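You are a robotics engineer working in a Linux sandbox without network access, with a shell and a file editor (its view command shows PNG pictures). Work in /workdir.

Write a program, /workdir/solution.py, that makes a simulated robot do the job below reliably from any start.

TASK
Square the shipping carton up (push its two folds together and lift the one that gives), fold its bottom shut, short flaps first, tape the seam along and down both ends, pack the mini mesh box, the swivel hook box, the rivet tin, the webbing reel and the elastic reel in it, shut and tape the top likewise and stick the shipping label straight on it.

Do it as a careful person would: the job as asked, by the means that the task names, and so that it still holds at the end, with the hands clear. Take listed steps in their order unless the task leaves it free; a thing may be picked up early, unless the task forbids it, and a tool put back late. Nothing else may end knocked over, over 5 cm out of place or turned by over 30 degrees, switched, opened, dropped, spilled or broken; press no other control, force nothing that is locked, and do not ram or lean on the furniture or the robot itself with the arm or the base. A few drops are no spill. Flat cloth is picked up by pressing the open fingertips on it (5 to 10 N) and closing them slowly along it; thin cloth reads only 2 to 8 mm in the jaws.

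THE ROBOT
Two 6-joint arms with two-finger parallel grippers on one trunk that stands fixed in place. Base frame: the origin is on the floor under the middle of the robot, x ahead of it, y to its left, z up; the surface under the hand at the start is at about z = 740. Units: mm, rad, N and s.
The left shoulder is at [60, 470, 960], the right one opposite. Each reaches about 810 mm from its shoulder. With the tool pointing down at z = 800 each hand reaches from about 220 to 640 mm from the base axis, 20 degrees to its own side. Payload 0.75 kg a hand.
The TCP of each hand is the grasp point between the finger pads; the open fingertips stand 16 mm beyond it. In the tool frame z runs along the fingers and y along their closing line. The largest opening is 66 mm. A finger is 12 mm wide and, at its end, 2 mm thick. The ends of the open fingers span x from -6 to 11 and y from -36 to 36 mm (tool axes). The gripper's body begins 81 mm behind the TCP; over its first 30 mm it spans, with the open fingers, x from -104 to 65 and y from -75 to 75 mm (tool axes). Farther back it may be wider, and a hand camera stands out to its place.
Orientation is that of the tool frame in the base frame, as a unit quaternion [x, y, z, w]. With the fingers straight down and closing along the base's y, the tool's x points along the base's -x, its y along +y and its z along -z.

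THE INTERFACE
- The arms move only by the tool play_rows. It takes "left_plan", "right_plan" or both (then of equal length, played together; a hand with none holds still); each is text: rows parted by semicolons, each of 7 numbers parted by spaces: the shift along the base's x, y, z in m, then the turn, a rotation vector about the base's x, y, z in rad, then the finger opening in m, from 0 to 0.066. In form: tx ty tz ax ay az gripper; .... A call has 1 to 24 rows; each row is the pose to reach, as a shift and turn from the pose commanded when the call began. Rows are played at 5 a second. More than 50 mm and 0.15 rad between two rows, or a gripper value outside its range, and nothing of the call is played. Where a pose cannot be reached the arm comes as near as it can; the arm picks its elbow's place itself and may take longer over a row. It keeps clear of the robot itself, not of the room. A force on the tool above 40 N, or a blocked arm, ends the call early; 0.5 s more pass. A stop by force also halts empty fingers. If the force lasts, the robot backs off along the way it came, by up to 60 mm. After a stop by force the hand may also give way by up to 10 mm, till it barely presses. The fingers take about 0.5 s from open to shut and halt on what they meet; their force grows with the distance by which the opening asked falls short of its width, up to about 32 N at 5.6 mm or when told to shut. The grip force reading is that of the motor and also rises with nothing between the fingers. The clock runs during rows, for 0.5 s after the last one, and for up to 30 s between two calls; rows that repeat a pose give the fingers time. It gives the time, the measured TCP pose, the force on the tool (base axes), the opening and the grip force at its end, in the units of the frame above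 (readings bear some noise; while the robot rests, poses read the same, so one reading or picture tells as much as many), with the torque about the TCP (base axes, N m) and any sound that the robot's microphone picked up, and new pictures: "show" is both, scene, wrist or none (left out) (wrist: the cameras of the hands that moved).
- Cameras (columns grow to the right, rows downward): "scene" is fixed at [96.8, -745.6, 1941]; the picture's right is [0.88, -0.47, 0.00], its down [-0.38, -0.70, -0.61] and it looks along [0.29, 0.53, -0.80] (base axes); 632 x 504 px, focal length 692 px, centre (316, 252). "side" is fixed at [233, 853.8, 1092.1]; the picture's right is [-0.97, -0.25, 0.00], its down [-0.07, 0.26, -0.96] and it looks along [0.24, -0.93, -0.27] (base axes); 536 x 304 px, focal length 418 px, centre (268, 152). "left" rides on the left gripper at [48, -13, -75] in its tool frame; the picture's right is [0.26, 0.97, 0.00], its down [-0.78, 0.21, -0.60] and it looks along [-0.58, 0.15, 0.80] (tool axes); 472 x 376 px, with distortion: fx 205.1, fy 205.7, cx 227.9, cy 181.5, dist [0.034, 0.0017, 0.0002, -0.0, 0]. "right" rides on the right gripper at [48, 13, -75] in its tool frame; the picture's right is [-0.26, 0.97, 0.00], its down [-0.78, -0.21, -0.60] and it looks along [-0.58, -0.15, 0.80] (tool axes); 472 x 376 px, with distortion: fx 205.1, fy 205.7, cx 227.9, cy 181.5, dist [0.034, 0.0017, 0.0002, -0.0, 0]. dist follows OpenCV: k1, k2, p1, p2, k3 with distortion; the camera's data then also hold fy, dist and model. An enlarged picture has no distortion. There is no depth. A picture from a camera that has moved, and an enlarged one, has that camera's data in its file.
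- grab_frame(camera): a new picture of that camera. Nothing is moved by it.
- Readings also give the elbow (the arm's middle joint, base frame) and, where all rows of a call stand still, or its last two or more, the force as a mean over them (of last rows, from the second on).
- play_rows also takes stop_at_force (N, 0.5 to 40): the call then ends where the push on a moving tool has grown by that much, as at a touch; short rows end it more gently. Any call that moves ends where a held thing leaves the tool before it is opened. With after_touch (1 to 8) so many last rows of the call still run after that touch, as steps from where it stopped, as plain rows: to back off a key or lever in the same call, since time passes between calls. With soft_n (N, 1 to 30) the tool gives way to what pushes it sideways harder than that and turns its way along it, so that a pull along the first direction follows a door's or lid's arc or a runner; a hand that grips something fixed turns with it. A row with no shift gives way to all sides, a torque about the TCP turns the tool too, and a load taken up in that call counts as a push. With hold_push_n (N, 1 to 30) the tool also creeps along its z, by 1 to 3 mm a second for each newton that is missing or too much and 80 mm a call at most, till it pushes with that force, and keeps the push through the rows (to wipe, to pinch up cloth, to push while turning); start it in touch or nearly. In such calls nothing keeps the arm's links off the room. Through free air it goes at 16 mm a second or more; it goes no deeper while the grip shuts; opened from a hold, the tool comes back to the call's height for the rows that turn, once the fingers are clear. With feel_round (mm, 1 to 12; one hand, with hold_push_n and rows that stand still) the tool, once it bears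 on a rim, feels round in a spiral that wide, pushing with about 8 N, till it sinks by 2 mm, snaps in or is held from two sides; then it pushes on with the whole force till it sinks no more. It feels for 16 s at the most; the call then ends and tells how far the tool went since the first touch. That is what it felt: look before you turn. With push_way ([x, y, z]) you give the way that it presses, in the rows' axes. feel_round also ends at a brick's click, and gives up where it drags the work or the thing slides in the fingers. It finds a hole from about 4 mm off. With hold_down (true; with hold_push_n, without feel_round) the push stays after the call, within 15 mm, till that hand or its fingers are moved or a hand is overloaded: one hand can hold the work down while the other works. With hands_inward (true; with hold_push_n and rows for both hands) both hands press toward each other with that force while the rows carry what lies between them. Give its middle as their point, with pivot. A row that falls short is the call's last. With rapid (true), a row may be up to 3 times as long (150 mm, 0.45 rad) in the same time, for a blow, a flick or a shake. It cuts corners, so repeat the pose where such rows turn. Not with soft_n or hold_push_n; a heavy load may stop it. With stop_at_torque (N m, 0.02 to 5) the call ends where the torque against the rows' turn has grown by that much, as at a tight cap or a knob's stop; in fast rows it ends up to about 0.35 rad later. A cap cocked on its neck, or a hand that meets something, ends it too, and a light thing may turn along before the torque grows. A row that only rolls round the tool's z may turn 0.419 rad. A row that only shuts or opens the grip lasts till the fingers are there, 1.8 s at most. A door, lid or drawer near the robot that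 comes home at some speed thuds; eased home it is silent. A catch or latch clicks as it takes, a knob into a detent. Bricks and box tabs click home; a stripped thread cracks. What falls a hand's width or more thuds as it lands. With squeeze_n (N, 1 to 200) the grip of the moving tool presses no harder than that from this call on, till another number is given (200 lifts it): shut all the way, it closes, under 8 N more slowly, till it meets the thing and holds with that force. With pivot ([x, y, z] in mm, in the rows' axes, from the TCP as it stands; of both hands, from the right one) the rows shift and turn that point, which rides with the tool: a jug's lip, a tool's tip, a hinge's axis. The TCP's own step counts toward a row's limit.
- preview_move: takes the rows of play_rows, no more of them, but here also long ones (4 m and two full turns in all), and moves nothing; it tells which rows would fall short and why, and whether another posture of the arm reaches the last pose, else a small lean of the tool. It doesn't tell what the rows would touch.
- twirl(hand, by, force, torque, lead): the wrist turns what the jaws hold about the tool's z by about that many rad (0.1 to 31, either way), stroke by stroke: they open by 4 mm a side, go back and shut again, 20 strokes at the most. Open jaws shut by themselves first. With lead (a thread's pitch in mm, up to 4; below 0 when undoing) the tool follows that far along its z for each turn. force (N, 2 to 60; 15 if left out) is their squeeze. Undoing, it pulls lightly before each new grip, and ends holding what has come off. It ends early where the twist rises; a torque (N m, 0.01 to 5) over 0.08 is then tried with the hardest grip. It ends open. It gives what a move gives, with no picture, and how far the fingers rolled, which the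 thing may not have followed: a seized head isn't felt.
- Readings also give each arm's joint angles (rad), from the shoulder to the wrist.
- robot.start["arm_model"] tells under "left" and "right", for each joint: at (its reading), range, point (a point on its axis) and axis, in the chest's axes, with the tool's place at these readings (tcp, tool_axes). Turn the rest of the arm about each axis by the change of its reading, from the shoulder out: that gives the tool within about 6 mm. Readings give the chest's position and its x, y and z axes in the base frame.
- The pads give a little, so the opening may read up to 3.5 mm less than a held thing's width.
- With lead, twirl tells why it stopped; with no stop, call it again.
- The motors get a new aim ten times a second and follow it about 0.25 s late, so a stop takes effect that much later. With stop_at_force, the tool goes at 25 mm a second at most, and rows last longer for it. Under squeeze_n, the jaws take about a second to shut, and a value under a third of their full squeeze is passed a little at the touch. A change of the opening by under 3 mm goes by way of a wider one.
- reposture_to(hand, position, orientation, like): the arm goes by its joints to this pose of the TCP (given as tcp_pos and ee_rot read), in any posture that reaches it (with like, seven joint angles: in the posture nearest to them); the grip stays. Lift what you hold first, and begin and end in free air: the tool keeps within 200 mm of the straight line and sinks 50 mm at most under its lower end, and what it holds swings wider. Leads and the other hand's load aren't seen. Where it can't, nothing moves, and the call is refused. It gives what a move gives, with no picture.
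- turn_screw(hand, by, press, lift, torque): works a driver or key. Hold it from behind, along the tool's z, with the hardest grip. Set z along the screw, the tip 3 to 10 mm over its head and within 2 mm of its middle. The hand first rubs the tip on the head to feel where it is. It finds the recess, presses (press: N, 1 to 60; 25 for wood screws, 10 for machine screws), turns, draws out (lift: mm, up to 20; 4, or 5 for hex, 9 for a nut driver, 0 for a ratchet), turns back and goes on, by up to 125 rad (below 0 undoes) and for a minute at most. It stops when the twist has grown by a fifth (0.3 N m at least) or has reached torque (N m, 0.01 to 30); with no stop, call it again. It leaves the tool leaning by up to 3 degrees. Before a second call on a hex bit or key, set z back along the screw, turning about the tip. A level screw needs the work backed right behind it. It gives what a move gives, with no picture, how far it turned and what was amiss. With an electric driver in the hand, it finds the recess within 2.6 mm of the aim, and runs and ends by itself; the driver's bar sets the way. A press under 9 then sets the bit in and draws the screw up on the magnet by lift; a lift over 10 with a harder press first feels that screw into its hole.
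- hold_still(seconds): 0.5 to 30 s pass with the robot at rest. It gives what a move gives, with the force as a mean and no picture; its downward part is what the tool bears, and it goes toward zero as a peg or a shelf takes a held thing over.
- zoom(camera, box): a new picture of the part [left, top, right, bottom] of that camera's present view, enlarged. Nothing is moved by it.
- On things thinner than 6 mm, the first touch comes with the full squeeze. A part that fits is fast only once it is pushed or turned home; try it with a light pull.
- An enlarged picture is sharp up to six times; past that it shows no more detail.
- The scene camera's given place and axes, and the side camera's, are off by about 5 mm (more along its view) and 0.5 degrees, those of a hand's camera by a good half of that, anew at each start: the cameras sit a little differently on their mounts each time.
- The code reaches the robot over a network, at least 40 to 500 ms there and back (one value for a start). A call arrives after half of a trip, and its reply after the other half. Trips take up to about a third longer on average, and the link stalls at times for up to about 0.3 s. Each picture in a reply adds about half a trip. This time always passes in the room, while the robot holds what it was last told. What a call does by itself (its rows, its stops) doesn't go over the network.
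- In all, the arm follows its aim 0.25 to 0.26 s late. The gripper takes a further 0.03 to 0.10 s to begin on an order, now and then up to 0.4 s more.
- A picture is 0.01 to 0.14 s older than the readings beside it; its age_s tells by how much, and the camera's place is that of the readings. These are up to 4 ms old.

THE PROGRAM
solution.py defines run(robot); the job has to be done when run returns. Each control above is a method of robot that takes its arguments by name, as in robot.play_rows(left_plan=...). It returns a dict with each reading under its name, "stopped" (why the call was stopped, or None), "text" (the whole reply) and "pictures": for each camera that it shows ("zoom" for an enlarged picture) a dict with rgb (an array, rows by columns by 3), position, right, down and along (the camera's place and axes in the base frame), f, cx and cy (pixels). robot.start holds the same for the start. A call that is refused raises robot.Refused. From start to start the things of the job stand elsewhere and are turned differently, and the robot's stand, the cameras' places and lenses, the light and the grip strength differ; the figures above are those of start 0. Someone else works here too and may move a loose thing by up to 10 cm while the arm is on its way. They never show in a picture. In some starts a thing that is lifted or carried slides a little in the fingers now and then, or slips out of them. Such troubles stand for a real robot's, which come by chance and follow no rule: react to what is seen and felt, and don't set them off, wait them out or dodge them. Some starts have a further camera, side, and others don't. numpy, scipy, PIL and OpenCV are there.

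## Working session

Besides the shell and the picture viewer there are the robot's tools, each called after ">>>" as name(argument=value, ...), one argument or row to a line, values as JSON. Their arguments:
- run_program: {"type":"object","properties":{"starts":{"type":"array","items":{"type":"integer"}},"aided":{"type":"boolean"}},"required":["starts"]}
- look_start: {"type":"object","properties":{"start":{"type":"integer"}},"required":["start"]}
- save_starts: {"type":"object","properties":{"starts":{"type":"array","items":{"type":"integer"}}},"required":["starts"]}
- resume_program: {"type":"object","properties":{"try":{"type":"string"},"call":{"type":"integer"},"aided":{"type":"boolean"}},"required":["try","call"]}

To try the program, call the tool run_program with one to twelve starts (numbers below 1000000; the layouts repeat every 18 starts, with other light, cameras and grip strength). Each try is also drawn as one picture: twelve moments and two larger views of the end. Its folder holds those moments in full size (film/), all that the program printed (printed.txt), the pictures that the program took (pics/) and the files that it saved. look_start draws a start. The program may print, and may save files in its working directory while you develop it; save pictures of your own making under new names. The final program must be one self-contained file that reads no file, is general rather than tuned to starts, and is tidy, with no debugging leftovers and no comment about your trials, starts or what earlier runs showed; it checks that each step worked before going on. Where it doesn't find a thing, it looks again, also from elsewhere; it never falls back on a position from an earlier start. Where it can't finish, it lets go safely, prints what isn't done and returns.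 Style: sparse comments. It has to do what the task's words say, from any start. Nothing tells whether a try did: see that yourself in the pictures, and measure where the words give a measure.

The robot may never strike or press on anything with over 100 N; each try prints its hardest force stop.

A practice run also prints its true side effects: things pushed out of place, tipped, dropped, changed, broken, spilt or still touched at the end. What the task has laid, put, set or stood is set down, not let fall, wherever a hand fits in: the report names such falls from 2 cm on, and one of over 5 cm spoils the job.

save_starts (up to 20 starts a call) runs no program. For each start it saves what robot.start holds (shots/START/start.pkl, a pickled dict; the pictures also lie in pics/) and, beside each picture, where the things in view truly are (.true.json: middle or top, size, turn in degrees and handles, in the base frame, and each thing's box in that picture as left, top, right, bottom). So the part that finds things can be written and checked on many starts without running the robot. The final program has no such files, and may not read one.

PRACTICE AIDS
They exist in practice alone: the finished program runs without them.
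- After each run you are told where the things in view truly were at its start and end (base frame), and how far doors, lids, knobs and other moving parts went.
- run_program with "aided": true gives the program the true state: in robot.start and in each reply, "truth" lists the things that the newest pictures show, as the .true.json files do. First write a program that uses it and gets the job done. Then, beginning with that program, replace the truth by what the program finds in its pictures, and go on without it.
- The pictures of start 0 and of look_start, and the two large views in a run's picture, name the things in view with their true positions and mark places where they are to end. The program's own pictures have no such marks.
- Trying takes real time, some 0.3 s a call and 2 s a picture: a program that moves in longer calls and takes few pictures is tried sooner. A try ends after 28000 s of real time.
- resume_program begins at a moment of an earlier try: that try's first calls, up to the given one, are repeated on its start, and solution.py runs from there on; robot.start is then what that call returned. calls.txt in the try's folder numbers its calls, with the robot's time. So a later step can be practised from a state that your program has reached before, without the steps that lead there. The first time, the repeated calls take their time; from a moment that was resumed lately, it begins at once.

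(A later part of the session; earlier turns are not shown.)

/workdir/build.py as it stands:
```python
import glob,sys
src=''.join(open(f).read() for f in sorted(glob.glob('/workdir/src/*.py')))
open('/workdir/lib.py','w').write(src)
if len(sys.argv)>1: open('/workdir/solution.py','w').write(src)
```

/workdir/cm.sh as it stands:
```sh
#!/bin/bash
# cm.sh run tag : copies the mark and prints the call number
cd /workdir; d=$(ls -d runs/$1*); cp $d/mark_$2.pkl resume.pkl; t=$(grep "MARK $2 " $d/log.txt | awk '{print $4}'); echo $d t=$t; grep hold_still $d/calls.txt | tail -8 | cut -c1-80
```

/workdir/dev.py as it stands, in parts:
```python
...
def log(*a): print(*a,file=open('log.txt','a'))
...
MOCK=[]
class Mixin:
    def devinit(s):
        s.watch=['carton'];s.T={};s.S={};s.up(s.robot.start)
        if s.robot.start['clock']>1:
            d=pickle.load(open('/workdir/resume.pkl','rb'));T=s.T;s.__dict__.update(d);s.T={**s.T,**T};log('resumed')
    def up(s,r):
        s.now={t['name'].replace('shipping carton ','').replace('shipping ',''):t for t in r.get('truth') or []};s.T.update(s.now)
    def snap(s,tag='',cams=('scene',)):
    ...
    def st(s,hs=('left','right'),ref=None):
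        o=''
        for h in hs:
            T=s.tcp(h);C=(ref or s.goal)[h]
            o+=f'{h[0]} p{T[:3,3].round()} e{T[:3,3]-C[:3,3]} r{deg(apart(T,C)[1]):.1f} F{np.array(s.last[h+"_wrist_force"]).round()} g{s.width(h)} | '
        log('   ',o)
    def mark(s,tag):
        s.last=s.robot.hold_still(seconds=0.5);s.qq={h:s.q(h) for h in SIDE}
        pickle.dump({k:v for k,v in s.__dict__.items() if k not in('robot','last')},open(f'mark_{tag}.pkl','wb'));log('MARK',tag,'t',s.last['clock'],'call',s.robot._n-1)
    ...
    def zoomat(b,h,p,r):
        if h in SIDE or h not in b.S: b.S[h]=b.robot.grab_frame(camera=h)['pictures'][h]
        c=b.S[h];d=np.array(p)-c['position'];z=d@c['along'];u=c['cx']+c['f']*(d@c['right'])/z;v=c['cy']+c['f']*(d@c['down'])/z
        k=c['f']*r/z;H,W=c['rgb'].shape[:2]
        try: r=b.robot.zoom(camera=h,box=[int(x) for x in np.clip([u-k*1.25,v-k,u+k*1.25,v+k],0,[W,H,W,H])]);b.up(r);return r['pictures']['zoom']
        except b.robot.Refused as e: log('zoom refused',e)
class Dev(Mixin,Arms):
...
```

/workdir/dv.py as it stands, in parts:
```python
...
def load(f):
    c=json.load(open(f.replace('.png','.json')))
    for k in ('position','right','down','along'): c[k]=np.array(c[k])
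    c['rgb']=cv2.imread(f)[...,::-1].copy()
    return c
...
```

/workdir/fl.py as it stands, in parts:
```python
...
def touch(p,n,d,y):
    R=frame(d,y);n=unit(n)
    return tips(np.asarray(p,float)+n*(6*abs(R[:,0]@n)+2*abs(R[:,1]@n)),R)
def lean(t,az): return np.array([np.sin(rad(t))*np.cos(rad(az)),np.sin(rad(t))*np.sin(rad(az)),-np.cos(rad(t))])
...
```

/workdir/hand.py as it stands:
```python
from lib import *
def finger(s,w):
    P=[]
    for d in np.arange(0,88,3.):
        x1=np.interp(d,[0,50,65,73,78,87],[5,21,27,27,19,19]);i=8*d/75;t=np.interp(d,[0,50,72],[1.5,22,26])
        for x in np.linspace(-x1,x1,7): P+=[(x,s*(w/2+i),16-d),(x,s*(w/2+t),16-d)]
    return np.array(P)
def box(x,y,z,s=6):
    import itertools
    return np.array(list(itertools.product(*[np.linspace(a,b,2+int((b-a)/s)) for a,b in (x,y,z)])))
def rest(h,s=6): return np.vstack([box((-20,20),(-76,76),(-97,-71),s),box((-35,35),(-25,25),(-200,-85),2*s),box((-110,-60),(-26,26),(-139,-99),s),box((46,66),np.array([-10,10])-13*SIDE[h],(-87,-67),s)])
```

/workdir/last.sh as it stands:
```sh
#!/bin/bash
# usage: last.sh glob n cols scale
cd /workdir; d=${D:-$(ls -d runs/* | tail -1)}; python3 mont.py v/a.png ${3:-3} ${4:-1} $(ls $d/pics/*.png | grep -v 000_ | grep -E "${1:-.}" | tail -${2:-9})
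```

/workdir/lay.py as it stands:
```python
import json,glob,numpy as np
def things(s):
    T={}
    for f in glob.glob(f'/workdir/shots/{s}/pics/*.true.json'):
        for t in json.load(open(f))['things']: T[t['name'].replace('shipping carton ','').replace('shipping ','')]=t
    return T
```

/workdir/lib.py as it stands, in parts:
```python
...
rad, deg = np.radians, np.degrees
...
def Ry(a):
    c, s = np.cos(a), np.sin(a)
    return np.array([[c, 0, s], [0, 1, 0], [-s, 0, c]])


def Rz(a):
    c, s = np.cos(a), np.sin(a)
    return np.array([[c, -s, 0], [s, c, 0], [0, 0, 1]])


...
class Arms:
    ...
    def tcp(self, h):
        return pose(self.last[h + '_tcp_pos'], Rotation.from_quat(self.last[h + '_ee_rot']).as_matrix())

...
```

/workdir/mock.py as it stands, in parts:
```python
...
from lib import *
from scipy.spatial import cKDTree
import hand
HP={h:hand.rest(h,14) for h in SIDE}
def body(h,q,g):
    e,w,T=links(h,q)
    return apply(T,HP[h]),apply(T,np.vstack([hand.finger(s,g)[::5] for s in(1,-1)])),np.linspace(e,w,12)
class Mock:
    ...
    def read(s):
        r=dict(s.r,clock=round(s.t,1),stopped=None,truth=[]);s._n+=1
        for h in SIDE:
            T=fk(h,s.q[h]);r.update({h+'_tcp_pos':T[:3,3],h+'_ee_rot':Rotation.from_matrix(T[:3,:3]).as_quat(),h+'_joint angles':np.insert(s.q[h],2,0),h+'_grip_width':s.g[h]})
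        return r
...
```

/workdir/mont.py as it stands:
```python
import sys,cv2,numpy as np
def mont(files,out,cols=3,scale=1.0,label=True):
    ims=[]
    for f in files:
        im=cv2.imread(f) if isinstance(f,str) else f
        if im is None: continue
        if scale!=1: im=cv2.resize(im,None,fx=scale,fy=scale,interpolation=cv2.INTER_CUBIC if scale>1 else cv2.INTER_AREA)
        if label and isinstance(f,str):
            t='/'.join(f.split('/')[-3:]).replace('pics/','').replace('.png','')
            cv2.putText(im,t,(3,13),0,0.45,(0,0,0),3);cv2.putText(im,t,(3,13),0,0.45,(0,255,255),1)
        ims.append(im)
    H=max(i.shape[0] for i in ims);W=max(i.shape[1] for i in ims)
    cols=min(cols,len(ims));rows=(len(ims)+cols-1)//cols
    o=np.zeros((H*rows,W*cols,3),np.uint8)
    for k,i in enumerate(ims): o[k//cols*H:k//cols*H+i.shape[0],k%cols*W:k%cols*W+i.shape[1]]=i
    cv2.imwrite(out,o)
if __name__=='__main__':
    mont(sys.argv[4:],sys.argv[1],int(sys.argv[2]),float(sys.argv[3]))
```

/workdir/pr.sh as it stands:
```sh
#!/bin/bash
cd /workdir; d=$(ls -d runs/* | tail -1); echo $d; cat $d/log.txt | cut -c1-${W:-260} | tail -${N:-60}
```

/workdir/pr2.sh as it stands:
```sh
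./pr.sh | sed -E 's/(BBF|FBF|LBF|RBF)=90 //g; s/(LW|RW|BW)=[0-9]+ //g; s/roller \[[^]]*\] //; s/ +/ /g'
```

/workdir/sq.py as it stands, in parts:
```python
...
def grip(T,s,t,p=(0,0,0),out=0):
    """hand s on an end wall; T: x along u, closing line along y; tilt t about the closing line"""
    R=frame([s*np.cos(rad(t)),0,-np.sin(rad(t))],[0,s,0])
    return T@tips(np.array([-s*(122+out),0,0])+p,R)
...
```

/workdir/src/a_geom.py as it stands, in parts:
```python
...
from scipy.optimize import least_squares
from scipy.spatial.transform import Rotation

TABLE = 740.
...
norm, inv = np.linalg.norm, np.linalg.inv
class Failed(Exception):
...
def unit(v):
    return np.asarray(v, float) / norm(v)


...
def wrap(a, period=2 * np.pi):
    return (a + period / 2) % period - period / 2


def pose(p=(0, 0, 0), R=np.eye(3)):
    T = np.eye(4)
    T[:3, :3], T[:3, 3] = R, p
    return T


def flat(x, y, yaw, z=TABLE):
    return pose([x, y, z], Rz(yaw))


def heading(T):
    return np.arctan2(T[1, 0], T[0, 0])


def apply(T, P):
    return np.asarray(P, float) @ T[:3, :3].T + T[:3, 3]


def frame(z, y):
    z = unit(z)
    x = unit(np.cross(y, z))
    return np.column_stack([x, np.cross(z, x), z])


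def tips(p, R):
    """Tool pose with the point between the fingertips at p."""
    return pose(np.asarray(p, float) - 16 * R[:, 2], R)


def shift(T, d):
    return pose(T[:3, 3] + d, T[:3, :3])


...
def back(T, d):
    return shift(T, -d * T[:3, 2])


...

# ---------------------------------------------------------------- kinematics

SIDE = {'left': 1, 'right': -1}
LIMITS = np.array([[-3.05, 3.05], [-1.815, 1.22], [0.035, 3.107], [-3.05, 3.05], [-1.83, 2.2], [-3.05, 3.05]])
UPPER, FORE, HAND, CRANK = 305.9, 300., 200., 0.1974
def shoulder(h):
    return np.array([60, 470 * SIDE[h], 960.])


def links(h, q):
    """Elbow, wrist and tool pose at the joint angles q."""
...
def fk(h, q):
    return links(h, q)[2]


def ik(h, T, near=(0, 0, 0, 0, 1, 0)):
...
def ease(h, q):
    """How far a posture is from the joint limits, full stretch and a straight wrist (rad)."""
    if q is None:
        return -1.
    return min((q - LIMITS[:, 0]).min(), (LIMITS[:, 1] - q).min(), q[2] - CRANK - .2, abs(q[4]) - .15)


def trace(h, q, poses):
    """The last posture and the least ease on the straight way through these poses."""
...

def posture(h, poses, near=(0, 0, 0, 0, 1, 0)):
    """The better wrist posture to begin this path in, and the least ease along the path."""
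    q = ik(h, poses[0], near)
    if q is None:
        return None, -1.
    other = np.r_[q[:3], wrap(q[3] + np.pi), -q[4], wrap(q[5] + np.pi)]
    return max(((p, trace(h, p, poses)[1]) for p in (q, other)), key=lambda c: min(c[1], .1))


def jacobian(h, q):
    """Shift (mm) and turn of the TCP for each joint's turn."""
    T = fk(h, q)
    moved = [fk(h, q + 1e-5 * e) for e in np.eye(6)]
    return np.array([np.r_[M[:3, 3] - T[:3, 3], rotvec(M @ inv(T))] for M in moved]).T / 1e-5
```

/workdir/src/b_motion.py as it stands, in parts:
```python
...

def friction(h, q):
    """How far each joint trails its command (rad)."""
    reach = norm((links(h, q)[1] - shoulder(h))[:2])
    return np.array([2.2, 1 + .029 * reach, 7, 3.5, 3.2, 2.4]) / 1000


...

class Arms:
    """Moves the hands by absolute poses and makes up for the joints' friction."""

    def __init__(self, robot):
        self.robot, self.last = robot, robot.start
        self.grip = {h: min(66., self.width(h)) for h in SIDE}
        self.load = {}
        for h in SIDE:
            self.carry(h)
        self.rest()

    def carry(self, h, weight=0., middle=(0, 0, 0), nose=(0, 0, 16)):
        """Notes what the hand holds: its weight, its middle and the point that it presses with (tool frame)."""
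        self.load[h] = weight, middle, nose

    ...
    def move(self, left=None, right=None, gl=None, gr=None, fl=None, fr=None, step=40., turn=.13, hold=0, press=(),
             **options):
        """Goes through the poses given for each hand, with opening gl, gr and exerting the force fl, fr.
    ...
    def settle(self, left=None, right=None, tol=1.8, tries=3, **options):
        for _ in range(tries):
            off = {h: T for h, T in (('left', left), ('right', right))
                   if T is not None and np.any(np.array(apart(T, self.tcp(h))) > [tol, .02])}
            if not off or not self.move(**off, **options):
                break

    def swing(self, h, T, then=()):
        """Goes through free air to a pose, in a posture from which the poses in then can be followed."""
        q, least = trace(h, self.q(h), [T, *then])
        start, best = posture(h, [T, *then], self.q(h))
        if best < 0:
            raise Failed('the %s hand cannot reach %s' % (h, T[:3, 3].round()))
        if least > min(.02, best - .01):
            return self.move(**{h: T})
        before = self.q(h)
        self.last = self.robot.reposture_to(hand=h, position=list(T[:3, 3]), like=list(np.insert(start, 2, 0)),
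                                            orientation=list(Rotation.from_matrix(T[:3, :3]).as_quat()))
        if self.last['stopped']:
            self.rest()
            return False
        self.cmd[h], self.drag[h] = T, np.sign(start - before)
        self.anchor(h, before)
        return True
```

```bash
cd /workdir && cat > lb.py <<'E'
from pk import *
def lframe(t): return pose(t['centre'],Rz(rad(t['yaw']+90)))
def pinchL(L,s,p,k=1,sk=0,z=0):
    """L: x from the free end into the feeder; tips s over the end"""
    R=frame([np.cos(rad(p)),0,-np.sin(rad(p))],k*np.array([np.sin(rad(p)),0,np.cos(rad(p))]))@Ry(rad(sk)*k)
    return L@tips([-57+s,0,z],R)
def see(b,tag,r=90):
    p=apply(b.tcp('right'),[0,0,45]);b.watch=['label'];b.snap(tag,['scene','right']);b.zoomat('scene',p,r);b.st(['right'])
E
cat > solution.py <<'E'
import sys
sys.path.insert(0,'/workdir')
from lb import *
@guard
def run(robot):
    b=Dev(robot);L=lframe(dict(centre=[672,-316,815],yaw=-122));x=L[:3,0]
    k=max((1,-1),key=lambda k:posture('right',[pinchL(L,-30,40,k),pinchL(L,14,40,k)])[1]);log(k,[posture('right',[pinchL(L,14,40,k)]) for k in (1,-1)])
    T=pinchL(L,14,40,k)
    b.swing('right',up(back(T,60),80),[back(T,40),T]);b.move(right=back(T,40),gr=30);b.settle(right=back(T,40));see(b,'before')
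    b.move(right=T,step=10);b.settle(right=T);see(b,'in',60);b.mark('in')
    b.move(gr=0,hold=5,press=both);see(b,'shut',60)
    b.move(right=shift(T,-5*x+20*Z),step=6);see(b,'up20')
    b.move(right=shift(T,10*x+55*Z),step=6);see(b,'up55')
    b.move(right=shift(T,20*x+130*Z),step=8);see(b,'up130')
    T1=shift(pinchL(L,14,0,k),[-60,60,200]);b.move(right=T1);see(b,'level')
    b.move(gr=30,hold=5);see(b,'open')
E
FRESH=1 python3 mock.py
```

```text
t 19 calls 36
```

>>> run_program(
  starts=[13],
  aided=true,
)

```text
start 13: the program ran to its end; ended at 23 s after 39 calls; force stops 0; side effects: none; picture: runs/073_start13/film.png
truly, at the start (base frame, mm): shipping carton middle [465.0, 38.0, 742.0], turned -100.0 degrees; mini mesh box middle [406.0, 343.0, 762.0], turned 97.0 degrees; shipping carton inside top [421.0, 46.0, 828.0], turned -100.0 degrees; swivel hook box middle [496.0, 309.0, 757.0], turned 97.0 degrees; rivet tin middle [484.0, 410.0, 756.0], turned 97.0 degrees; webbing reel middle [583.0, 314.0, 759.0], turned 97.0 degrees; elastic reel middle [571.0, 413.0, 765.0], turned 97.0 degrees; shipping label middle [672.0, -316.0, 815.0], turned -122.0 degrees; picking tray middle [496.0, 354.0, 746.0], turned 97.0 degrees; shipping carton back bottom flap middle [342.0, -112.0, 752.0], turned to 0.0 degrees (shut 90.0, open 0.0); shipping carton front bottom flap middle [373.0, 55.0, 742.0], turned to 0.0 degrees (shut 90.0, open 0.0); shipping carton back wall middle [435.0, -129.0, 752.0], turned to 178.0 degrees (shut 90.0, open 0.0); shipping carton left bottom flap middle [383.0, 89.0, 749.0], turned to 0.0 degrees (shut 90.0, open 0.0); shipping carton left wall middle [471.0, 73.0, 749.0], turned to 2.0 degrees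 (shut 90.0, open 0.0); shipping carton left top flap middle [560.0, 57.0, 749.0], turned to 0.0 degrees (shut 90.0, open 0.0); shipping carton back top flap middle [527.0, -146.0, 752.0], turned to 0.0 degrees (shut 90.0, open 0.0)
truly, at the end (base frame, mm): shipping carton middle [465.0, 38.0, 742.0], turned -100.0 degrees; mini mesh box middle [406.0, 343.0, 762.0], turned 97.0 degrees; shipping carton inside top [421.0, 46.0, 828.0], turned -100.0 degrees; swivel hook box middle [496.0, 309.0, 757.0], turned 97.0 degrees; rivet tin middle [484.0, 410.0, 756.0], turned 97.0 degrees; webbing reel middle [583.0, 314.0, 759.0], turned 97.0 degrees; elastic reel middle [571.0, 413.0, 765.0], turned 97.0 degrees; shipping label middle [577.0, -227.0, 959.0], turned -119.0 degrees; picking tray middle [496.0, 354.0, 746.0], turned 97.0 degrees; shipping carton back top flap middle [527.0, -146.0, 752.0], turned to 0.0 degrees (shut 90.0, open 0.0); shipping carton right top flap middle [517.0, -179.0, 745.0], turned to -0.0 degrees (shut 90.0, open 0.0); label feeder middle [696.0, -329.0, 777.0], turned -123.0 degrees; shipping carton back wall middle [435.0, -129.0, 752.0], turned to 178.0 degrees (shut 90.0, open 0.0); shipping carton right wall middle [428.0, -164.0, 745.0], turned to 2.0 degrees (shut 90.0, open 0.0); blue tape gun middle [433.0, -377.0, 769.0], turned -5.0 degrees; shipping carton back bottom flap middle [342.0, -112.0, 752.0], turned to 0.0 degrees (shut 90.0, open 0.0)
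truly, parts that move: shipping carton back bottom flap turns from 90 (shut) to 0 (open) degrees: 0 at the start, 0 to 0 on the way, 0 at the end; shipping carton front bottom flap turns from 90 (shut) to 0 (open) degrees: 0 at the start, 0 to 0 on the way, 0 at the end; shipping carton back wall turns from 90 (shut) to 0 (open) degrees: 178 at the start, 178 to 178 on the way, 178 at the end; shipping carton left bottom flap turns from 90 (shut) to 0 (open) degrees: 0 at the start, 0 to 0 on the way, 0 at the end; shipping carton left wall turns from 90 (shut) to 0 (open) degrees: 2 at the start, 2 to 2 on the way, 2 at the end; shipping carton left top flap turns from 90 (shut) to 0 (open) degrees: 0 at the start, 0 to 0 on the way, 0 at the end; shipping carton back top flap turns from 90 (shut) to 0 (open) degrees: 0 at the start, 0 to 0 on the way, 0 at the end; shipping carton right top flap turns from 90 (shut) to 0 (open) degrees: -0 at the start, -0 to -0 on the way, -0 at the end
```

```bash
cd /workdir && ./pr2.sh; ./last.sh zoom 8 4 0.5
```

```text
runs/073_start13
-1 [(array([ 0.5, 0.8, 1.3, -1.1, 0.9, -2.9]), np.float64(0.15505261665192194)), (array([ 0.5, 0.8, 1.3, -1.1, 0.9, 0.2]), np.float64(0.40071997462797704))]
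[before] t=6.1 label[ 672 -316 815]y-122.0t0 
 r p[ 600. -270. 852.] e[0. 0. 0.] r0.0 F[-4. -2. 2.] g30.0 | 
[in] t=8.8 label[ 672 -316 815]y-122.0t0 
 r p[ 626. -287. 826.] e[0. 0. 0.] r0.0 F[-8. -5. 2.] g30.0 | 
MARK in t 10.1 call 15
[shut] t=11.8 label[ 676 -315 822]y-123.0t2 
 r p[ 625. -280. 829.] e[-1.2 6.1 2.5] r0.7 F[-10. -3. 7.] g1.9 | 
[up20] t=13.4 label[ 673 -316 832]y-122.0t12 
 r p[ 623. -283. 847.] e[0. 0. 0.] r0.0 F[ 8. 4. -4.] g0.1 | 
[up55] t=15.6 label[ 677 -323 847]y-122.0t34 
 r p[ 632. -292. 877.] e[0. 0. 0.] r0.0 F[ 0. -1. -4.] g0.1 | 
[up130] t=18.4 label[ 680 -326 917]y-122.0t49 
 r p[ 644. -297. 956.] e[0. 0. 0.] r0.0 F[-0. 0. -3.] g0.1 | 
[level] t=20.5 label[ 614 -255 1018]y-121.0t14 
 r p[ 562. -225. 1017.] e[0. 0. 0.] r0.0 F[0. 2. 2.] g0.1 | 
[open] t=22.5 label[ 575 -226 959]y-119.0t91 
 r p[ 563. -225. 1016.] e[0. 0. 0.] r0.0 F[-2. -2. 2.] g30.1 | 
```

View /workdir/v/a.png

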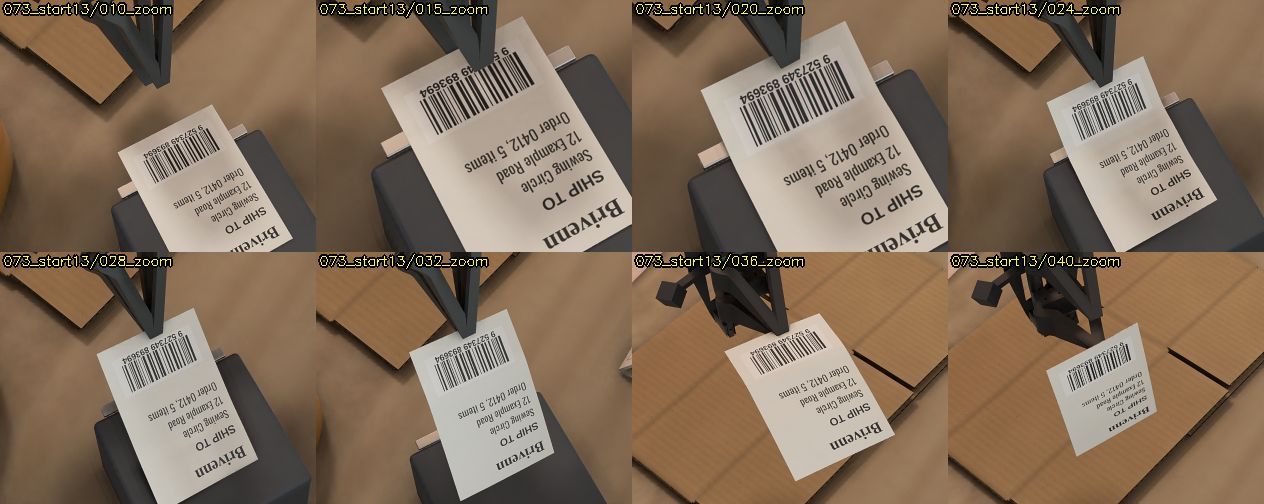

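```bash
cd /workdir && cat >> lb.py <<'E'
def takelabel(b,L,s=16):
    x=L[:3,0];k=max((1,-1),key=lambda k:posture('right',[pinchL(L,-30,40,k),pinchL(L,14,40,k)])[1])
    T=pinchL(L,s,40,k,z=-3)
    b.swing('right',up(back(T,60),80),[back(T,40),T]);b.move(right=back(T,40),gr=30);b.settle(right=back(T,40))
    b.move(right=T,step=10);b.settle(right=T);b.move(gr=0,hold=5,press=both);see(b,'shut',60)
    b.move(right=[shift(T,-5*x+20*Z),shift(T,10*x+55*Z),shift(T,20*x+130*Z)],step=8);return k
def stick(b,K,k,s=8):
    S=K@pose([-10,-45,4],Rz(np.pi));n=114-s
    at=lambda a,p=40,z=0:pinchL(S@pose([114-s-n*np.cos(rad(a)),0,n*np.sin(rad(a))+z]),s,p,k)
    P=lambda x,z:S@touch([x,0,z],Z,lean(30,180),-Y)
    b.swing('right',at(49,z=40),[at(49),at(4)]);b.settle(right=at(49,z=15));see(b,'above')
    for a in (49,35,20,10,4): b.move(right=at(a),step=8);see(b,a)
    b.swing('left',P(20,70),[P(20,0)]);b.move(left=P(20,10),gl=44);b.move(fl=-6*Z,hold=8,hold_push_n=5,push_way=[0,0,-1],hold_down=True);see(b,'held')
    b.move(right=up(at(4),4),gr=10,hold=3);see(b,'open');b.move(right=shift(up(at(4),6),-30*S[:3,0]),step=6);see(b,'out');b.move(right=shift(up(at(4),60),-70*S[:3,0]))
    for x in (-45,-15,48):
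        b.move(left=up(b.tcp('left'),18),fl=0);b.move(left=[P(x,22),P(x,7)]);b.move(fl=-6*Z,hold=6,hold_push_n=5,push_way=[0,0,-1]);b.snap(x);b.zoomat('scene',S[:3,3],90)
    b.move(left=up(b.tcp('left'),90),fl=0);b.zoomat('scene',S[:3,3],90);b.zoomat('side',S[:3,3],90);log(b.T['label'],S[:3,3],deg(heading(S)))
E
cat > solution.py <<'E'
import sys
sys.path.insert(0,'/workdir')
from lb import *
def kwall(b,K):
    if MOCK: return K
    c=b.T['carton'];return flat(*c['centre'][:2],wrap(rad(c['yaw']+35),np.pi)-rad(35),841)@pose([0,87,0])
@guard
def run(robot):
    b=Dev(robot);b.snap('',['left','scene']);K=kwall(b,up(N,-83))
    k=takelabel(b,lframe(dict(centre=[672,-316,815],yaw=-122)));b.mark('label');stick(b,K,k)
E
./cm.sh 072 taped | tail -1; python3 mock.py
```

```text
571 710.5 s hold_still
  reposture right [ 0.2  0.1 -0.2  1.7  0.7  3. ]
t 105 calls 71
```

>>> resume_program(
  try="072_start13",
  call=571,
  aided=true,
)

```text
start 13: the program ran to its end; ended at 727 s after 16 calls; force stops 0; side effects: ship label is still touched; picture: runs/074_start13/film.png
truly, at the start (base frame, mm): shipping carton middle [465.0, 38.0, 742.0], turned -100.0 degrees; mini mesh box middle [406.0, 343.0, 762.0], turned 97.0 degrees; shipping carton inside top [421.0, 46.0, 828.0], turned -100.0 degrees; swivel hook box middle [496.0, 309.0, 757.0], turned 97.0 degrees; rivet tin middle [484.0, 410.0, 756.0], turned 97.0 degrees; webbing reel middle [583.0, 314.0, 759.0], turned 97.0 degrees; elastic reel middle [571.0, 413.0, 765.0], turned 97.0 degrees; shipping label middle [672.0, -316.0, 815.0], turned -122.0 degrees; picking tray middle [496.0, 354.0, 746.0], turned 97.0 degrees; shipping carton back bottom flap middle [342.0, -112.0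, 752.0], turned to 0.0 degrees (shut 90.0, open 0.0); shipping carton front bottom flap middle [373.0, 55.0, 742.0], turned to 0.0 degrees (shut 90.0, open 0.0); shipping carton back wall middle [435.0, -129.0, 752.0], turned to 178.0 degrees (shut 90.0, open 0.0); shipping carton left bottom flap middle [383.0, 89.0, 749.0], turned to 0.0 degrees (shut 90.0, open 0.0); shipping carton left wall middle [471.0, 73.0, 749.0], turned to 2.0 degrees (shut 90.0, open 0.0); shipping carton left top flap middle [560.0, 57.0, 749.0], turned to 0.0 degrees (shut 90.0, open 0.0); shipping carton back top flap middle [527.0, -146.0, 752.0], turned to 0.0 degrees (shut 90.0, open 0.0)
truly, at the end (base frame, mm): shipping carton middle [326.0, -63.0, 792.0], turned 150.0 degrees; mini mesh box middle [371.0, 7.0, 761.0], turned 59.0 degrees; shipping carton inside top [369.0, 12.0, 748.0], turned 150.0 degrees; swivel hook box middle [292.0, 30.0, 760.0], turned 73.0 degrees; rivet tin middle [442.0, -47.0, 759.0], turned 58.0 degrees; webbing reel middle [347.0, -19.0, 794.0], turned 61.0 degrees; elastic reel middle [388.0, 28.0, 800.0], turned 59.0 degrees; shipping label middle [682.0, -320.0, 915.0], turned -122.0 degrees; shipping carton back top flap middle [390.0, 51.0, 843.0], turned to 90.2 degrees (shut 90.0, open 0.0); shipping carton back wall middle [411.0, 88.0, 792.0], turned to 90.6 degrees (shut 90.0, open 0.0); shipping carton left top flap middle [437.0, -27.0, 839.0], turned to 89.9 degrees (shut 90.0, open 0.0); label feeder middle [696.0, -329.0, 777.0], turned -123.0 degrees; shipping carton right top flap middle [301.0, 52.0, 839.0], turned to 89.9 degrees (shut 90.0, open 0.0); shipping carton front top flap middle [347.0, -26.0, 844.0], turned to 88.4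 degrees (shut 90.0, open 0.0); shipping carton back bottom flap middle [390.0, 51.0, 742.0], turned to 90.0 degrees (shut 90.0, open 0.0); shipping carton left wall middle [474.0, -48.0, 792.0], turned to 89.4 degrees (shut 90.0, open 0.0)
truly, parts that move: shipping carton back bottom flap turns from 90 (shut) to 0 (open) degrees: 0 at the start, 0 to 90.3 on the way, 90 at the end; shipping carton front bottom flap turns from 90 (shut) to 0 (open) degrees: 0 at the start, 0 to 90.3 on the way, 90 at the end; shipping carton back wall turns from 90 (shut) to 0 (open) degrees: 178 at the start, 45 to 178 on the way, 90.6 at the end; shipping carton left bottom flap turns from 90 (shut) to 0 (open) degrees: 0 at the start, 0 to 142.1 on the way, 89.7 at the end; shipping carton left wall turns from 90 (shut) to 0 (open) degrees: 2 at the start, 2 to 135.1 on the way, 89.4 at the end; shipping carton left top flap turns from 90 (shut) to 0 (open) degrees: 0 at the start, 0 to 141.3 on the way, 89.9 at the end; shipping carton back top flap turns from 90 (shut) to 0 (open) degrees: 0 at the start, -72.1 to 90.3 on the way, 90.2 at the end; shipping carton right top flap turns from 90 (shut) to 0 (open) degrees: -0 at the start, -0.1 to 139.3 on the way, 89.9 at the end
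```

```bash
cd /workdir; ./pr2.sh | sed -E 's/(BTF|FTF|LTF|RTF)=[0-9]+ //g' | grep -v '^ r p'; ./last.sh zoom 15 5 0.4
```

```text
runs/074_start13
resumed
[] t=710.2 carton[326 -63 792]y150.0t90 
[shut] t=721.8 label[ 677 -317 826]y-123.0t1 
MARK label t 727.3 call 15
 ~~~~~^^^^^^^
 File "/workdir/lb.py", line 19, in stick
 b.swing('right',at(49,z=40),[at(49),at(4)]);b.settle(right=at(49,z=15));see(b,'above')
 ~~~~~~~^^^^^^^^^^^^^^^^^^^^^^^^^^^^^^^^^^^^
 File "/workdir/lib.py", line 308, in swing
 self.last = self.robot.reposture_to(hand=h, position=list(T[:3, 3]), like=list(np.insert(start, 2, 0)),
 ~~~~~~~~~~~~~~~~~~~~~~~^^^^^^^^^^^^^^^^^^^^^^^^^^^^^^^^^^^^^^^^^^^^^^^^^^^^^^^^^^^^^^^^^^^^
 orientation=list(Rotation.from_matrix(T[:3, :3]).as_quat()))
 ^^^^^^^^^^^^^^^^^^^^^^^^^^^^^^^^^^^^^^^^^^^^^^^^^^^^^^^^^^^^
 return self._answer()
 ~~~~~~~~~~~~^^
Refused: it found no way there; nothing moved
```

View /workdir/v/a.png

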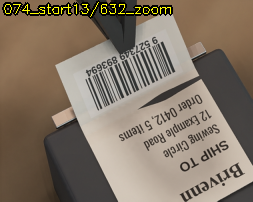

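```bash
cd /workdir && python3 - <<'E'
s=open('src/b_motion.py').read()
a=s.index('    def swing(')
s=s[:a]+'''    def body(self, h, q):
        """Points on the hand, what it holds and the forearm."""
        elbow, wrist, T = links(h, q)
        fingers = np.vstack([(FINGER + Y * self.grip[h] / 2) * [1, s, 1] for s in (1, -1)])
        arm = np.linspace(elbow, wrist, 8)[:, None] + 28 * np.vstack([np.eye(3), -np.eye(3)])
        return np.vstack([apply(T, np.vstack([PALM, fingers, self.held[h]])), *arm])

    def room(self, h, q, other):
        P = self.body(h, q)
        gaps = [other.query(P, distance_upper_bound=60)[0].min() - 12]
        for T, half in self.obstacles.values():
            gaps.append((np.abs((P - T[:3, 3]) @ T[:3, :3]) - half).max(1).min())
        return min(gaps)

    def route(self, h, ends):
        """The shortest way to one of these postures that keeps clear of everything."""
        q0, other = self.q(h), cKDTree(self.body(OTHER[h], self.q(OTHER[h])))
        ways = []
        for q1 in ends:
            lifts = [[[]] + [[p] for p in (raised(h, q, z) for z in (50, 110, 190)) if p is not None] for q in (q0, q1)]
            vias = [[]] + [[np.r_[arm, (q0[3:] + q1[3:]) / 2]] for arm in ([.2, 0, 1.5], [.7, 0, 1.4], [.2, -.5, 2.1])]
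            ways += [joined([q0, *a, *via, *b, q1]) for a in lifts[0] for b in lifts[1] for via in vias]
        best, most = None, -np.inf
        for way in sorted(ways, key=lambda w: np.abs(np.diff(w, axis=0) * [3, 3, 3, 1, 1, .5]).sum()):
            rooms = [min(self.room(h, q, other), 25) for q in way[[0, -1]]]
            least = 0.
            for i in np.argsort(np.arange(len(way)) % 4, kind='stable'):
                need = min(25, rooms[0] + 6 * max(i - 1, 0), rooms[1] + 6 * max(len(way) - 2 - i, 0))
                least = min(least, self.room(h, way[i], other) - need)
                if least <= most:
                    break
            if least > most:
                best, most = way, least
            if most > -3:
                break
        if most < -20:
            raise Failed('the %s hand finds no free way' % h)
        return best

    def swing(self, h, T, then=()):
        """Goes through free air to a pose, in a posture from which the poses in then can be followed."""
        options = postures(h, [T, *then])
        best = max([e for q, e in options], default=-1)
        if best < 0:
            raise Failed('the %s hand cannot reach %s' % (h, T[:3, 3].round()))
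        for _ in range(3):
            way = self.route(h, [q for q, e in options if e >= min(best, .1)])
            if self.move(**{h: [fk(h, q) for q in way[1:]]}, step=48, turn=.14) and np.abs(self.q(h) - way[-1]).max() < .3:
                return
        raise Failed('the %s hand is held up on its way' % h)
'''
s=s.replace("""        self.load = {}
""","""        self.load, self.held = {}, {}
        self.obstacles = dict(ROOM)
""").replace('''    def carry(self, h, weight=0., middle=(0, 0, 0), nose=(0, 0, 16)):
        """Notes what the hand holds: its weight, its middle and the point that it presses with (tool frame)."""
        self.load[h] = weight, middle, nose''','''    def carry(self, h, weight=0., middle=(0, 0, 0), nose=(0, 0, 16), shape=np.zeros((0, 3))):
        """Notes what the hand holds: its weight, its middle, the point that it presses with and its shape (tool frame)."""
        self.load[h], self.held[h] = (weight, middle, nose), shape''')
s=s.replace('''class Arms:''','''def raised(h, q, z):
    """The posture with the tool this much higher, and drawn in where it would not reach."""
    T = up(fk(h, q), z)
    arm = back(T, HAND)[:3, 3] - shoulder(h)
    p = ik(h, shift(T, -unit(arm * [1, 1, 0]) * 1.2 * max(norm(arm) - 565, 0)), q)
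    return p if ease(h, p) > 0 and np.abs(p - q).max() < 1.2 else None


def joined(stops):
    """Postures in small steps through these; the wrist passes its straight position only with the forearm unrolled."""
    way = [stops[0]]
    for q in stops[1:]:
        p, legs = way[-1], [q]
        if p[4] * q[4] < 0:
            legs = [p + t * (q - p) for t in (.4, .6)] + legs
            for leg, side in zip(legs, (p, q)):
                leg[3:] = 0, .35 * np.sign(side[4]), np.clip(leg[3] + leg[5], -3, 3)
            legs[1][5] = legs[0][5]
        for leg in legs:
            d = leg - way[-1]
            way += list(np.linspace(way[-1], leg, 2 + int(max(np.abs(d).max() / .13, np.abs(d[:3]).max() / .06)))[1:])
    return np.array([q for q in way if abs(q[4]) > .03 or q is way[0] or q is way[-1]])


class Arms:''')
s=s.replace('''def friction(h, q):''','''FINGER = np.array([(x * w, y, 16 - d) for d, w, t in ((0, 5, 2), (25, 13, 12), (50, 21, 22), (70, 27, 26))
                   for x in (-1, 1) for y in (0, t)], float)
PALM = np.vstack([lattice([-20, -76, -97], [20, 76, -71]), lattice([-35, -25, -200], [35, 25, -110]),
                  lattice([-110, -26, -139], [-60, 26, -99]), lattice([46, -23, -87], [66, 23, -67])])
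ROOM = dict(table=(pose([600, 0, 0]), [900, 1500, TABLE]), platform=(pose([-330, 0, 0]), [500, 900, 833]),
            leaflet=(pose([900, 0, 0]), [230, 300, 860]), leaflet_top=(pose([950, 0, 0]), [220, 300, 1020]))


def friction(h, q):''')
open('src/b_motion.py','w').write(s)
s=open('src/a_geom.py').read()
a=s.index('def posture(');e=s.index('def jacobian')
s=s[:a]+'''def postures(h, poses):
    """Both wrist postures to begin this path in, each with the least ease along the path."""
    q = ik(h, poses[0])
    if q is None:
        return []
    return [(p, trace(h, p, poses)[1]) for p in (q, np.r_[q[:3], wrap(q[3] + np.pi), -q[4], wrap(q[5] + np.pi)])]


def comfort(h, poses):
    return max([e for q, e in postures(h, poses)], default=-1.)


'''+s[e:]
s=s.replace("from scipy.spatial.transform","from scipy.spatial import cKDTree\nfrom scipy.spatial.transform").replace("SIDE = {'left': 1, 'right': -1}\n","SIDE, OTHER = {'left': 1, 'right': -1}, {'left': 'right', 'right': 'left'}\n")
s=s.replace('''# ---------------------------------------------------------------- kinematics''','''def lattice(low, high, gap=30):
    axes = [np.linspace(a, b, 2 + int((b - a) / gap)) for a, b in zip(low, high)]
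    return np.stack(np.meshgrid(*axes), -1).reshape(-1, 3)


# ---------------------------------------------------------------- kinematics''')
open('src/a_geom.py','w').write(s)
s=open('lb.py').read()
s=s.replace("k=max((1,-1),key=lambda k:posture('right',[pinchL(L,-30,40,k),pinchL(L,14,40,k)])[1])","k=-1")
open('lb.py','w').write(s)
s=open('dev.py').read()
s=s.replace("T=s.T;s.__dict__.update(d);","T=s.T;d.pop('obstacles',0);s.__dict__.update(d);")
open('dev.py','w').write(s)
E
python3 build.py; python3 - <<'E'
import sys;sys.path.insert(0,'/workdir')
from lb import *
K=flat(369,12,rad(-30),841)
for yaw in (-30,-35,-42):
  K=flat(370,0,rad(yaw),841)
  for k in (1,-1):
    for flipd in (np.pi,0):
      S=K@pose([-10,-45,4],Rz(flipd));s=8;n=106
      at=lambda a,p=40,z=0:pinchL(S@pose([114-s-n*np.cos(rad(a)),0,n*np.sin(rad(a))+z]),s,p,k)
      print(yaw,k,round(flipd),[(q.round(2).tolist(),round(e,2)) for q,e in postures('right',[at(49,z=40),at(4)])])
from lay import *
for s in range(18):
    L=lframe(things(s)['label']);print(s,[[(q[3:].round(1).tolist(),float(round(e,2))) for q,e in postures('right',[pinchL(L,14,40,k),back(pinchL(L,14,40,k),40)]) if e>-.5] for k in (1,-1)])
E
```

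```text
-30 1 3 [([0.68, 0.79, 0.86, 0.82, 1.8, -0.31], np.float64(0.24)), ([0.68, 0.79, 0.86, -2.32, -1.8, 2.84], np.float64(0.03))]
-30 1 0 [([1.34, 0.72, 0.99, -0.83, 1.7, -2.84], np.float64(0.21)), ([1.34, 0.72, 0.99, 2.31, -1.7, 0.3], np.float64(0.13))]
-30 -1 3 [([0.68, 0.79, 0.86, 0.82, 1.8, 2.84], np.float64(0.21)), ([0.68, 0.79, 0.86, -2.32, -1.8, -0.31], np.float64(0.03))]
-30 -1 0 [([1.34, 0.72, 0.99, -0.83, 1.7, 0.3], np.float64(0.32)), ([1.34, 0.72, 0.99, 2.31, -1.7, -2.84], np.float64(0.13))]
-35 1 3 [([0.67, 0.72, 0.99, 0.83, 1.69, -0.29], np.float64(0.32)), ([0.67, 0.72, 0.99, -2.31, -1.69, 2.85], np.float64(0.14))]
-35 1 0 [([1.33, 0.8, 0.84, -0.82, 1.81, -2.84], np.float64(0.21)), ([1.33, 0.8, 0.84, 2.32, -1.81, 0.3], np.float64(0.02))]
-35 -1 3 [([0.67, 0.72, 0.99, 0.83, 1.69, 2.85], np.float64(0.2)), ([0.67, 0.72, 0.99, -2.31, -1.69, -0.29], np.float64(0.14))]
-35 -1 0 [([1.33, 0.8, 0.84, -0.82, 1.81, 0.3], np.float64(0.24)), ([1.33, 0.8, 0.84, 2.32, -1.81, -2.84], np.float64(0.02))]
-42 1 3 [([0.68, 0.63, 1.15, 0.86, 1.56, -0.27], np.float64(0.42)), ([0.68, 0.63, 1.15, -2.28, -1.56, 2.88], np.float64(0.17))]
-42 1 0 [([1.33, 0.96, 0.54, -0.83, 1.99, -2.87], np.float64(0.06)), ([1.33, 0.96, 0.54, 2.31, -1.99, 0.27], np.float64(-0.16))]
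-42 -1 3 [([0.68, 0.63, 1.15, 0.86, 1.56, 2.88], np.float64(0.17)), ([0.68, 0.63, 1.15, -2.28, -1.56, -0.27], np.float64(0.27))]
-42 -1 0 [([1.33, 0.96, 0.54, -0.83, 1.99, 0.27], np.float64(0.06)), ([1.33, 0.96, 0.54, 2.31, -1.99, -2.87], np.float64(-0.16))]
0 [[([0.8, -0.3, 1.0], 0.15), ([-2.3, 0.3, -2.2], 0.15)], [([0.8, -0.3, -2.2], 0.15), ([-2.3, 0.3, 1.0], 0.15)]]
1 [[([-1.7, 0.3, -2.8], 0.14), ([1.5, -0.3, 0.3], 0.14)], [([-1.7, 0.3, 0.3], 0.14), ([1.5, -0.3, -2.8], 0.14)]]
2 [[([-0.0, -0.2, 1.6], 0.06), ([3.1, 0.2, -1.5], -0.06)], [([-0.0, -0.2, -1.5], 0.06), ([3.1, 0.2, 1.6], -0.06)]]
3 [[([-0.8, -0.1, 2.3], -0.02), ([2.4, 0.1, -0.9], -0.02)], [([-0.8, -0.1, -0.9], -0.02), ([2.4, 0.1, 2.3], -0.02)]]
4 [[([0.8, -0.2, 0.9], 0.09), ([-2.3, 0.2, -2.2], 0.09)], [([0.8, -0.2, -2.2], 0.09), ([-2.3, 0.2, 0.9], 0.09)]]
5 [[([0.8, -0.1, 0.8], -0.04), ([-2.3, 0.1, -2.3], -0.04)], [([0.8, -0.1, -2.3], -0.04), ([-2.3, 0.1, 0.8], -0.04)]]
6 [[([-1.8, 0.2, -2.7], 0.1), ([1.3, -0.2, 0.4], 0.1)], [([-1.8, 0.2, 0.4], 0.1), ([1.3, -0.2, -2.7], 0.1)]]
7 [[([-1.6, 0.2, -2.9], 0.03), ([1.5, -0.2, 0.2], 0.03)], [([-1.6, 0.2, 0.2], 0.03), ([1.5, -0.2, -2.9], 0.03)]]
8 [[([-1.8, 0.4, -2.6], 0.23), ([1.4, -0.4, 0.5], 0.23)], [([-1.8, 0.4, 0.5], 0.23), ([1.4, -0.4, -2.6], 0.23)]]
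9 [[([1.7, 0.4, -0.5], 0.23), ([-1.4, -0.4, 2.7], 0.23)], [([1.7, 0.4, 2.7], 0.23), ([-1.4, -0.4, -0.5], 0.23)]]
10 [[([0.0, -0.3, 1.6], 0.11), ([-3.1, 0.3, -1.6], -0.09)], [([0.0, -0.3, -1.6], 0.11), ([-3.1, 0.3, 1.6], -0.09)]]
11 [[([-1.1, 0.9, -2.9], 0.18), ([2.0, -0.9, 0.3], 0.4)], [([-1.1, 0.9, 0.3], 0.4), ([2.0, -0.9, -2.9], 0.18)]]
12 [[([-1.8, 0.4, -2.6], 0.23), ([1.4, -0.4, 0.6], 0.23)], [([-1.8, 0.4, 0.6], 0.23), ([1.4, -0.4, -2.6], 0.23)]]
13 [[([-1.1, 0.9, -2.9], 0.16), ([2.0, -0.9, 0.2], 0.4)], [([-1.1, 0.9, 0.2], 0.4), ([2.0, -0.9, -2.9], 0.16)]]
14 [[([-1.0, -0.2, 2.4], 0.07), ([2.2, 0.2, -0.8], 0.07)], [([-1.0, -0.2, -0.8], 0.07), ([2.2, 0.2, 2.4], 0.07)]]
15 [[([-1.4, 0.4, -2.9], 0.12), ([1.7, -0.4, 0.2], 0.25)], [([-1.4, 0.4, 0.2], 0.25), ([1.7, -0.4, -2.9], 0.12)]]
16 [[([-1.3, 0.5, -2.9], 0.12), ([1.8, -0.5, 0.2], 0.37)], [([-1.3, 0.5, 0.2], 0.37), ([1.8, -0.5, -2.9], 0.12)]]
17 [[([-0.2, -0.2, 1.7], 0.06), ([3.0, 0.2, -1.4], 0.06)], [([-0.2, -0.2, -1.4], 0.06), ([3.0, 0.2, 1.7], 0.06)]]
```

```bash
cd /workdir && python3 - <<'E'
s=open('solution.py').read()
s=s.replace("    k=takelabel","    b.obstacles['carton']=(up(K,-48),[124,89,52])\n    k=takelabel").replace("b.mark('label');","b.mark('label');b.carry('right',shape=lattice([-38,0,0],[38,0,125]));")
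open('solution.py','w').write(s)
E
time python3 mock.py
```

```text
t 114 calls 71
real	0m1.099s
user	0m1.216s
sys	0m0.035s
```

>>> resume_program(
  try="072_start13",
  call=571,
  aided=true,
)

```text
start 13: the program ran to its end; ended at 760 s after 56 calls; force stops 0; side effects: ship label is still touched; order carton front top is still touched; picture: runs/075_start13/film.png
truly, at the start (base frame, mm): shipping carton middle [465.0, 38.0, 742.0], turned -100.0 degrees; mini mesh box middle [406.0, 343.0, 762.0], turned 97.0 degrees; shipping carton inside top [421.0, 46.0, 828.0], turned -100.0 degrees; swivel hook box middle [496.0, 309.0, 757.0], turned 97.0 degrees; rivet tin middle [484.0, 410.0, 756.0], turned 97.0 degrees; webbing reel middle [583.0, 314.0, 759.0], turned 97.0 degrees; elastic reel middle [571.0, 413.0, 765.0], turned 97.0 degrees; shipping label middle [672.0, -316.0, 815.0], turned -122.0 degrees; picking tray middle [496.0, 354.0, 746.0], turned 97.0 degrees; shipping carton back bottom flap middle [342.0, -112.0, 752.0], turned to 0.0 degrees (shut 90.0, open 0.0); shipping carton front bottom flap middle [373.0, 55.0, 742.0], turned to 0.0 degrees (shut 90.0, open 0.0); shipping carton back wall middle [435.0, -129.0, 752.0], turned to 178.0 degrees (shut 90.0, open 0.0); shipping carton left bottom flap middle [383.0, 89.0, 749.0], turned to 0.0 degrees (shut 90.0, open 0.0); shipping carton left wall middle [471.0, 73.0, 749.0], turned to 2.0 degrees (shut 90.0, open 0.0); shipping carton left top flap middle [560.0, 57.0, 749.0], turned to 0.0 degrees (shut 90.0, open 0.0); shipping carton back top flap middle [527.0, -146.0, 752.0], turned to 0.0 degrees (shut 90.0, open 0.0)
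truly, at the end (base frame, mm): shipping carton middle [329.0, -62.0, 792.0], turned 151.0 degrees; shipping label middle [348.0, -23.0, 849.0], turned 63.0 degrees; shipping carton front top flap middle [350.0, -25.0, 844.0], turned to 88.5 degrees (shut 90.0, open 0.0); shipping carton left top flap middle [439.0, -25.0, 839.0], turned to 89.8 degrees (shut 90.0, open 0.0); shipping carton right top flap middle [302.0, 53.0, 839.0], turned to 89.8 degrees (shut 90.0, open 0.0); shipping carton left wall middle [477.0, -46.0, 792.0], turned to 89.4 degrees (shut 90.0, open 0.0); shipping carton back top flap middle [391.0, 52.0, 843.0], turned to 90.1 degrees (shut 90.0, open 0.0); shipping carton right wall middle [265.0, 74.0, 792.0], turned to 89.4 degrees (shut 90.0, open 0.0); shipping carton left bottom flap middle [439.0, -25.0, 745.0], turned to 89.7 degrees (shut 90.0, open 0.0); shipping carton back wall middle [413.0, 90.0, 792.0], turned to 90.6 degrees (shut 90.0, open 0.0); blue tape gun middle [430.0, -388.0, 769.0], turned -4.0 degrees; label feeder middle [695.0, -330.0, 777.0], turned -122.0 degrees; picking tray middle [496.0, 354.0, 746.0], turned 97.0 degrees; leaflet middle [829.0, 38.0, 873.0], turned -92.0 degrees
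truly, parts that move: shipping carton back bottom flap turns from 90 (shut) to 0 (open) degrees: 0 at the start, 0 to 0 on the way, 0 at the end; shipping carton front bottom flap turns from 90 (shut) to 0 (open) degrees: 0 at the start, 0 to 0 on the way, 0 at the end; shipping carton back wall turns from 90 (shut) to 0 (open) degrees: 178 at the start, 90.6 to 178 on the way, 90.6 at the end; shipping carton left bottom flap turns from 90 (shut) to 0 (open) degrees: 0 at the start, 0 to 89.7 on the way, 89.7 at the end; shipping carton left wall turns from 90 (shut) to 0 (open) degrees: 2 at the start, 2 to 89.4 on the way, 89.4 at the end; shipping carton left top flap turns from 90 (shut) to 0 (open) degrees: 0 at the start, 0 to 89.9 on the way, 89.8 at the end; shipping carton back top flap turns from 90 (shut) to 0 (open) degrees: 0 at the start, 0 to 90.2 on the way, 90.1 at the end; shipping carton right top flap turns from 90 (shut) to 0 (open) degrees: 89.9 at the start, 89.8 to 89.9 on the way, 89.8 at the end
```

```bash
cd /workdir; ./pr2.sh | sed -E 's/(BTF|FTF|LTF|RTF)=[0-9]+ //g' | grep -v '^ r p'; ./last.sh zoom 15 5 0.4
```

```text
runs/075_start13
resumed
[] t=710.2 carton[326 -63 792]y150.0t90 
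[shut] t=722.3 label[ 675 -318 827]y-122.0t0 
MARK label t 727.8 call 14
[above] t=741.0 label[329 -12 899]y62.0t53 
[49] t=742.2 label[326 -11 889]y62.0t49 
[35] t=743.9 label[336 -16 878]y61.0t32 
[20] t=745.5 label[340 -20 867]y62.0t19 
[10] t=747.0 label[344 -21 859]y63.0t1 
[4] t=748.2 label[346 -21 856]y63.0t2 
[held] t=756.5 label[346 -21 856]y63.0t2 
[open] t=758.1 label[347 -22 852]y63.0t2 
[out] t=760.0 label[348 -23 849]y63.0t1 
 ~^^^^^^^
 File "solution.py", line 11, in run
 k=takelabel(b,lframe(dict(centre=[672,-316,815],yaw=-122)));b.mark('label');b.carry('right',shape=lattice([-38,0,0],[38,0,125]));stick(b,K,k)
 ~~~~~^^^^^^^
 File "/workdir/lb.py", line 22, in stick
 b.move(right=up(at(4),4),gr=10,hold=3);see(b,'open');b.move(right=shift(up(at(4),6),-30*S[:3,0]),step=6);see(b,'out');b.move(right=shift(up(at(4),60),-70*S[:3,0]))
 ~~~~~~^^^^^^^^^^^^^^^^^^^^^^^^^^^^^^^^^^^^^^^
 File "/workdir/lib.py", line 310, in move
 raise Failed('the %s hand cannot reach %s' % (h, nxt[h][0][:3, 3].round()))
lib.Failed: the right hand cannot reach [452. -87. 923.]
```

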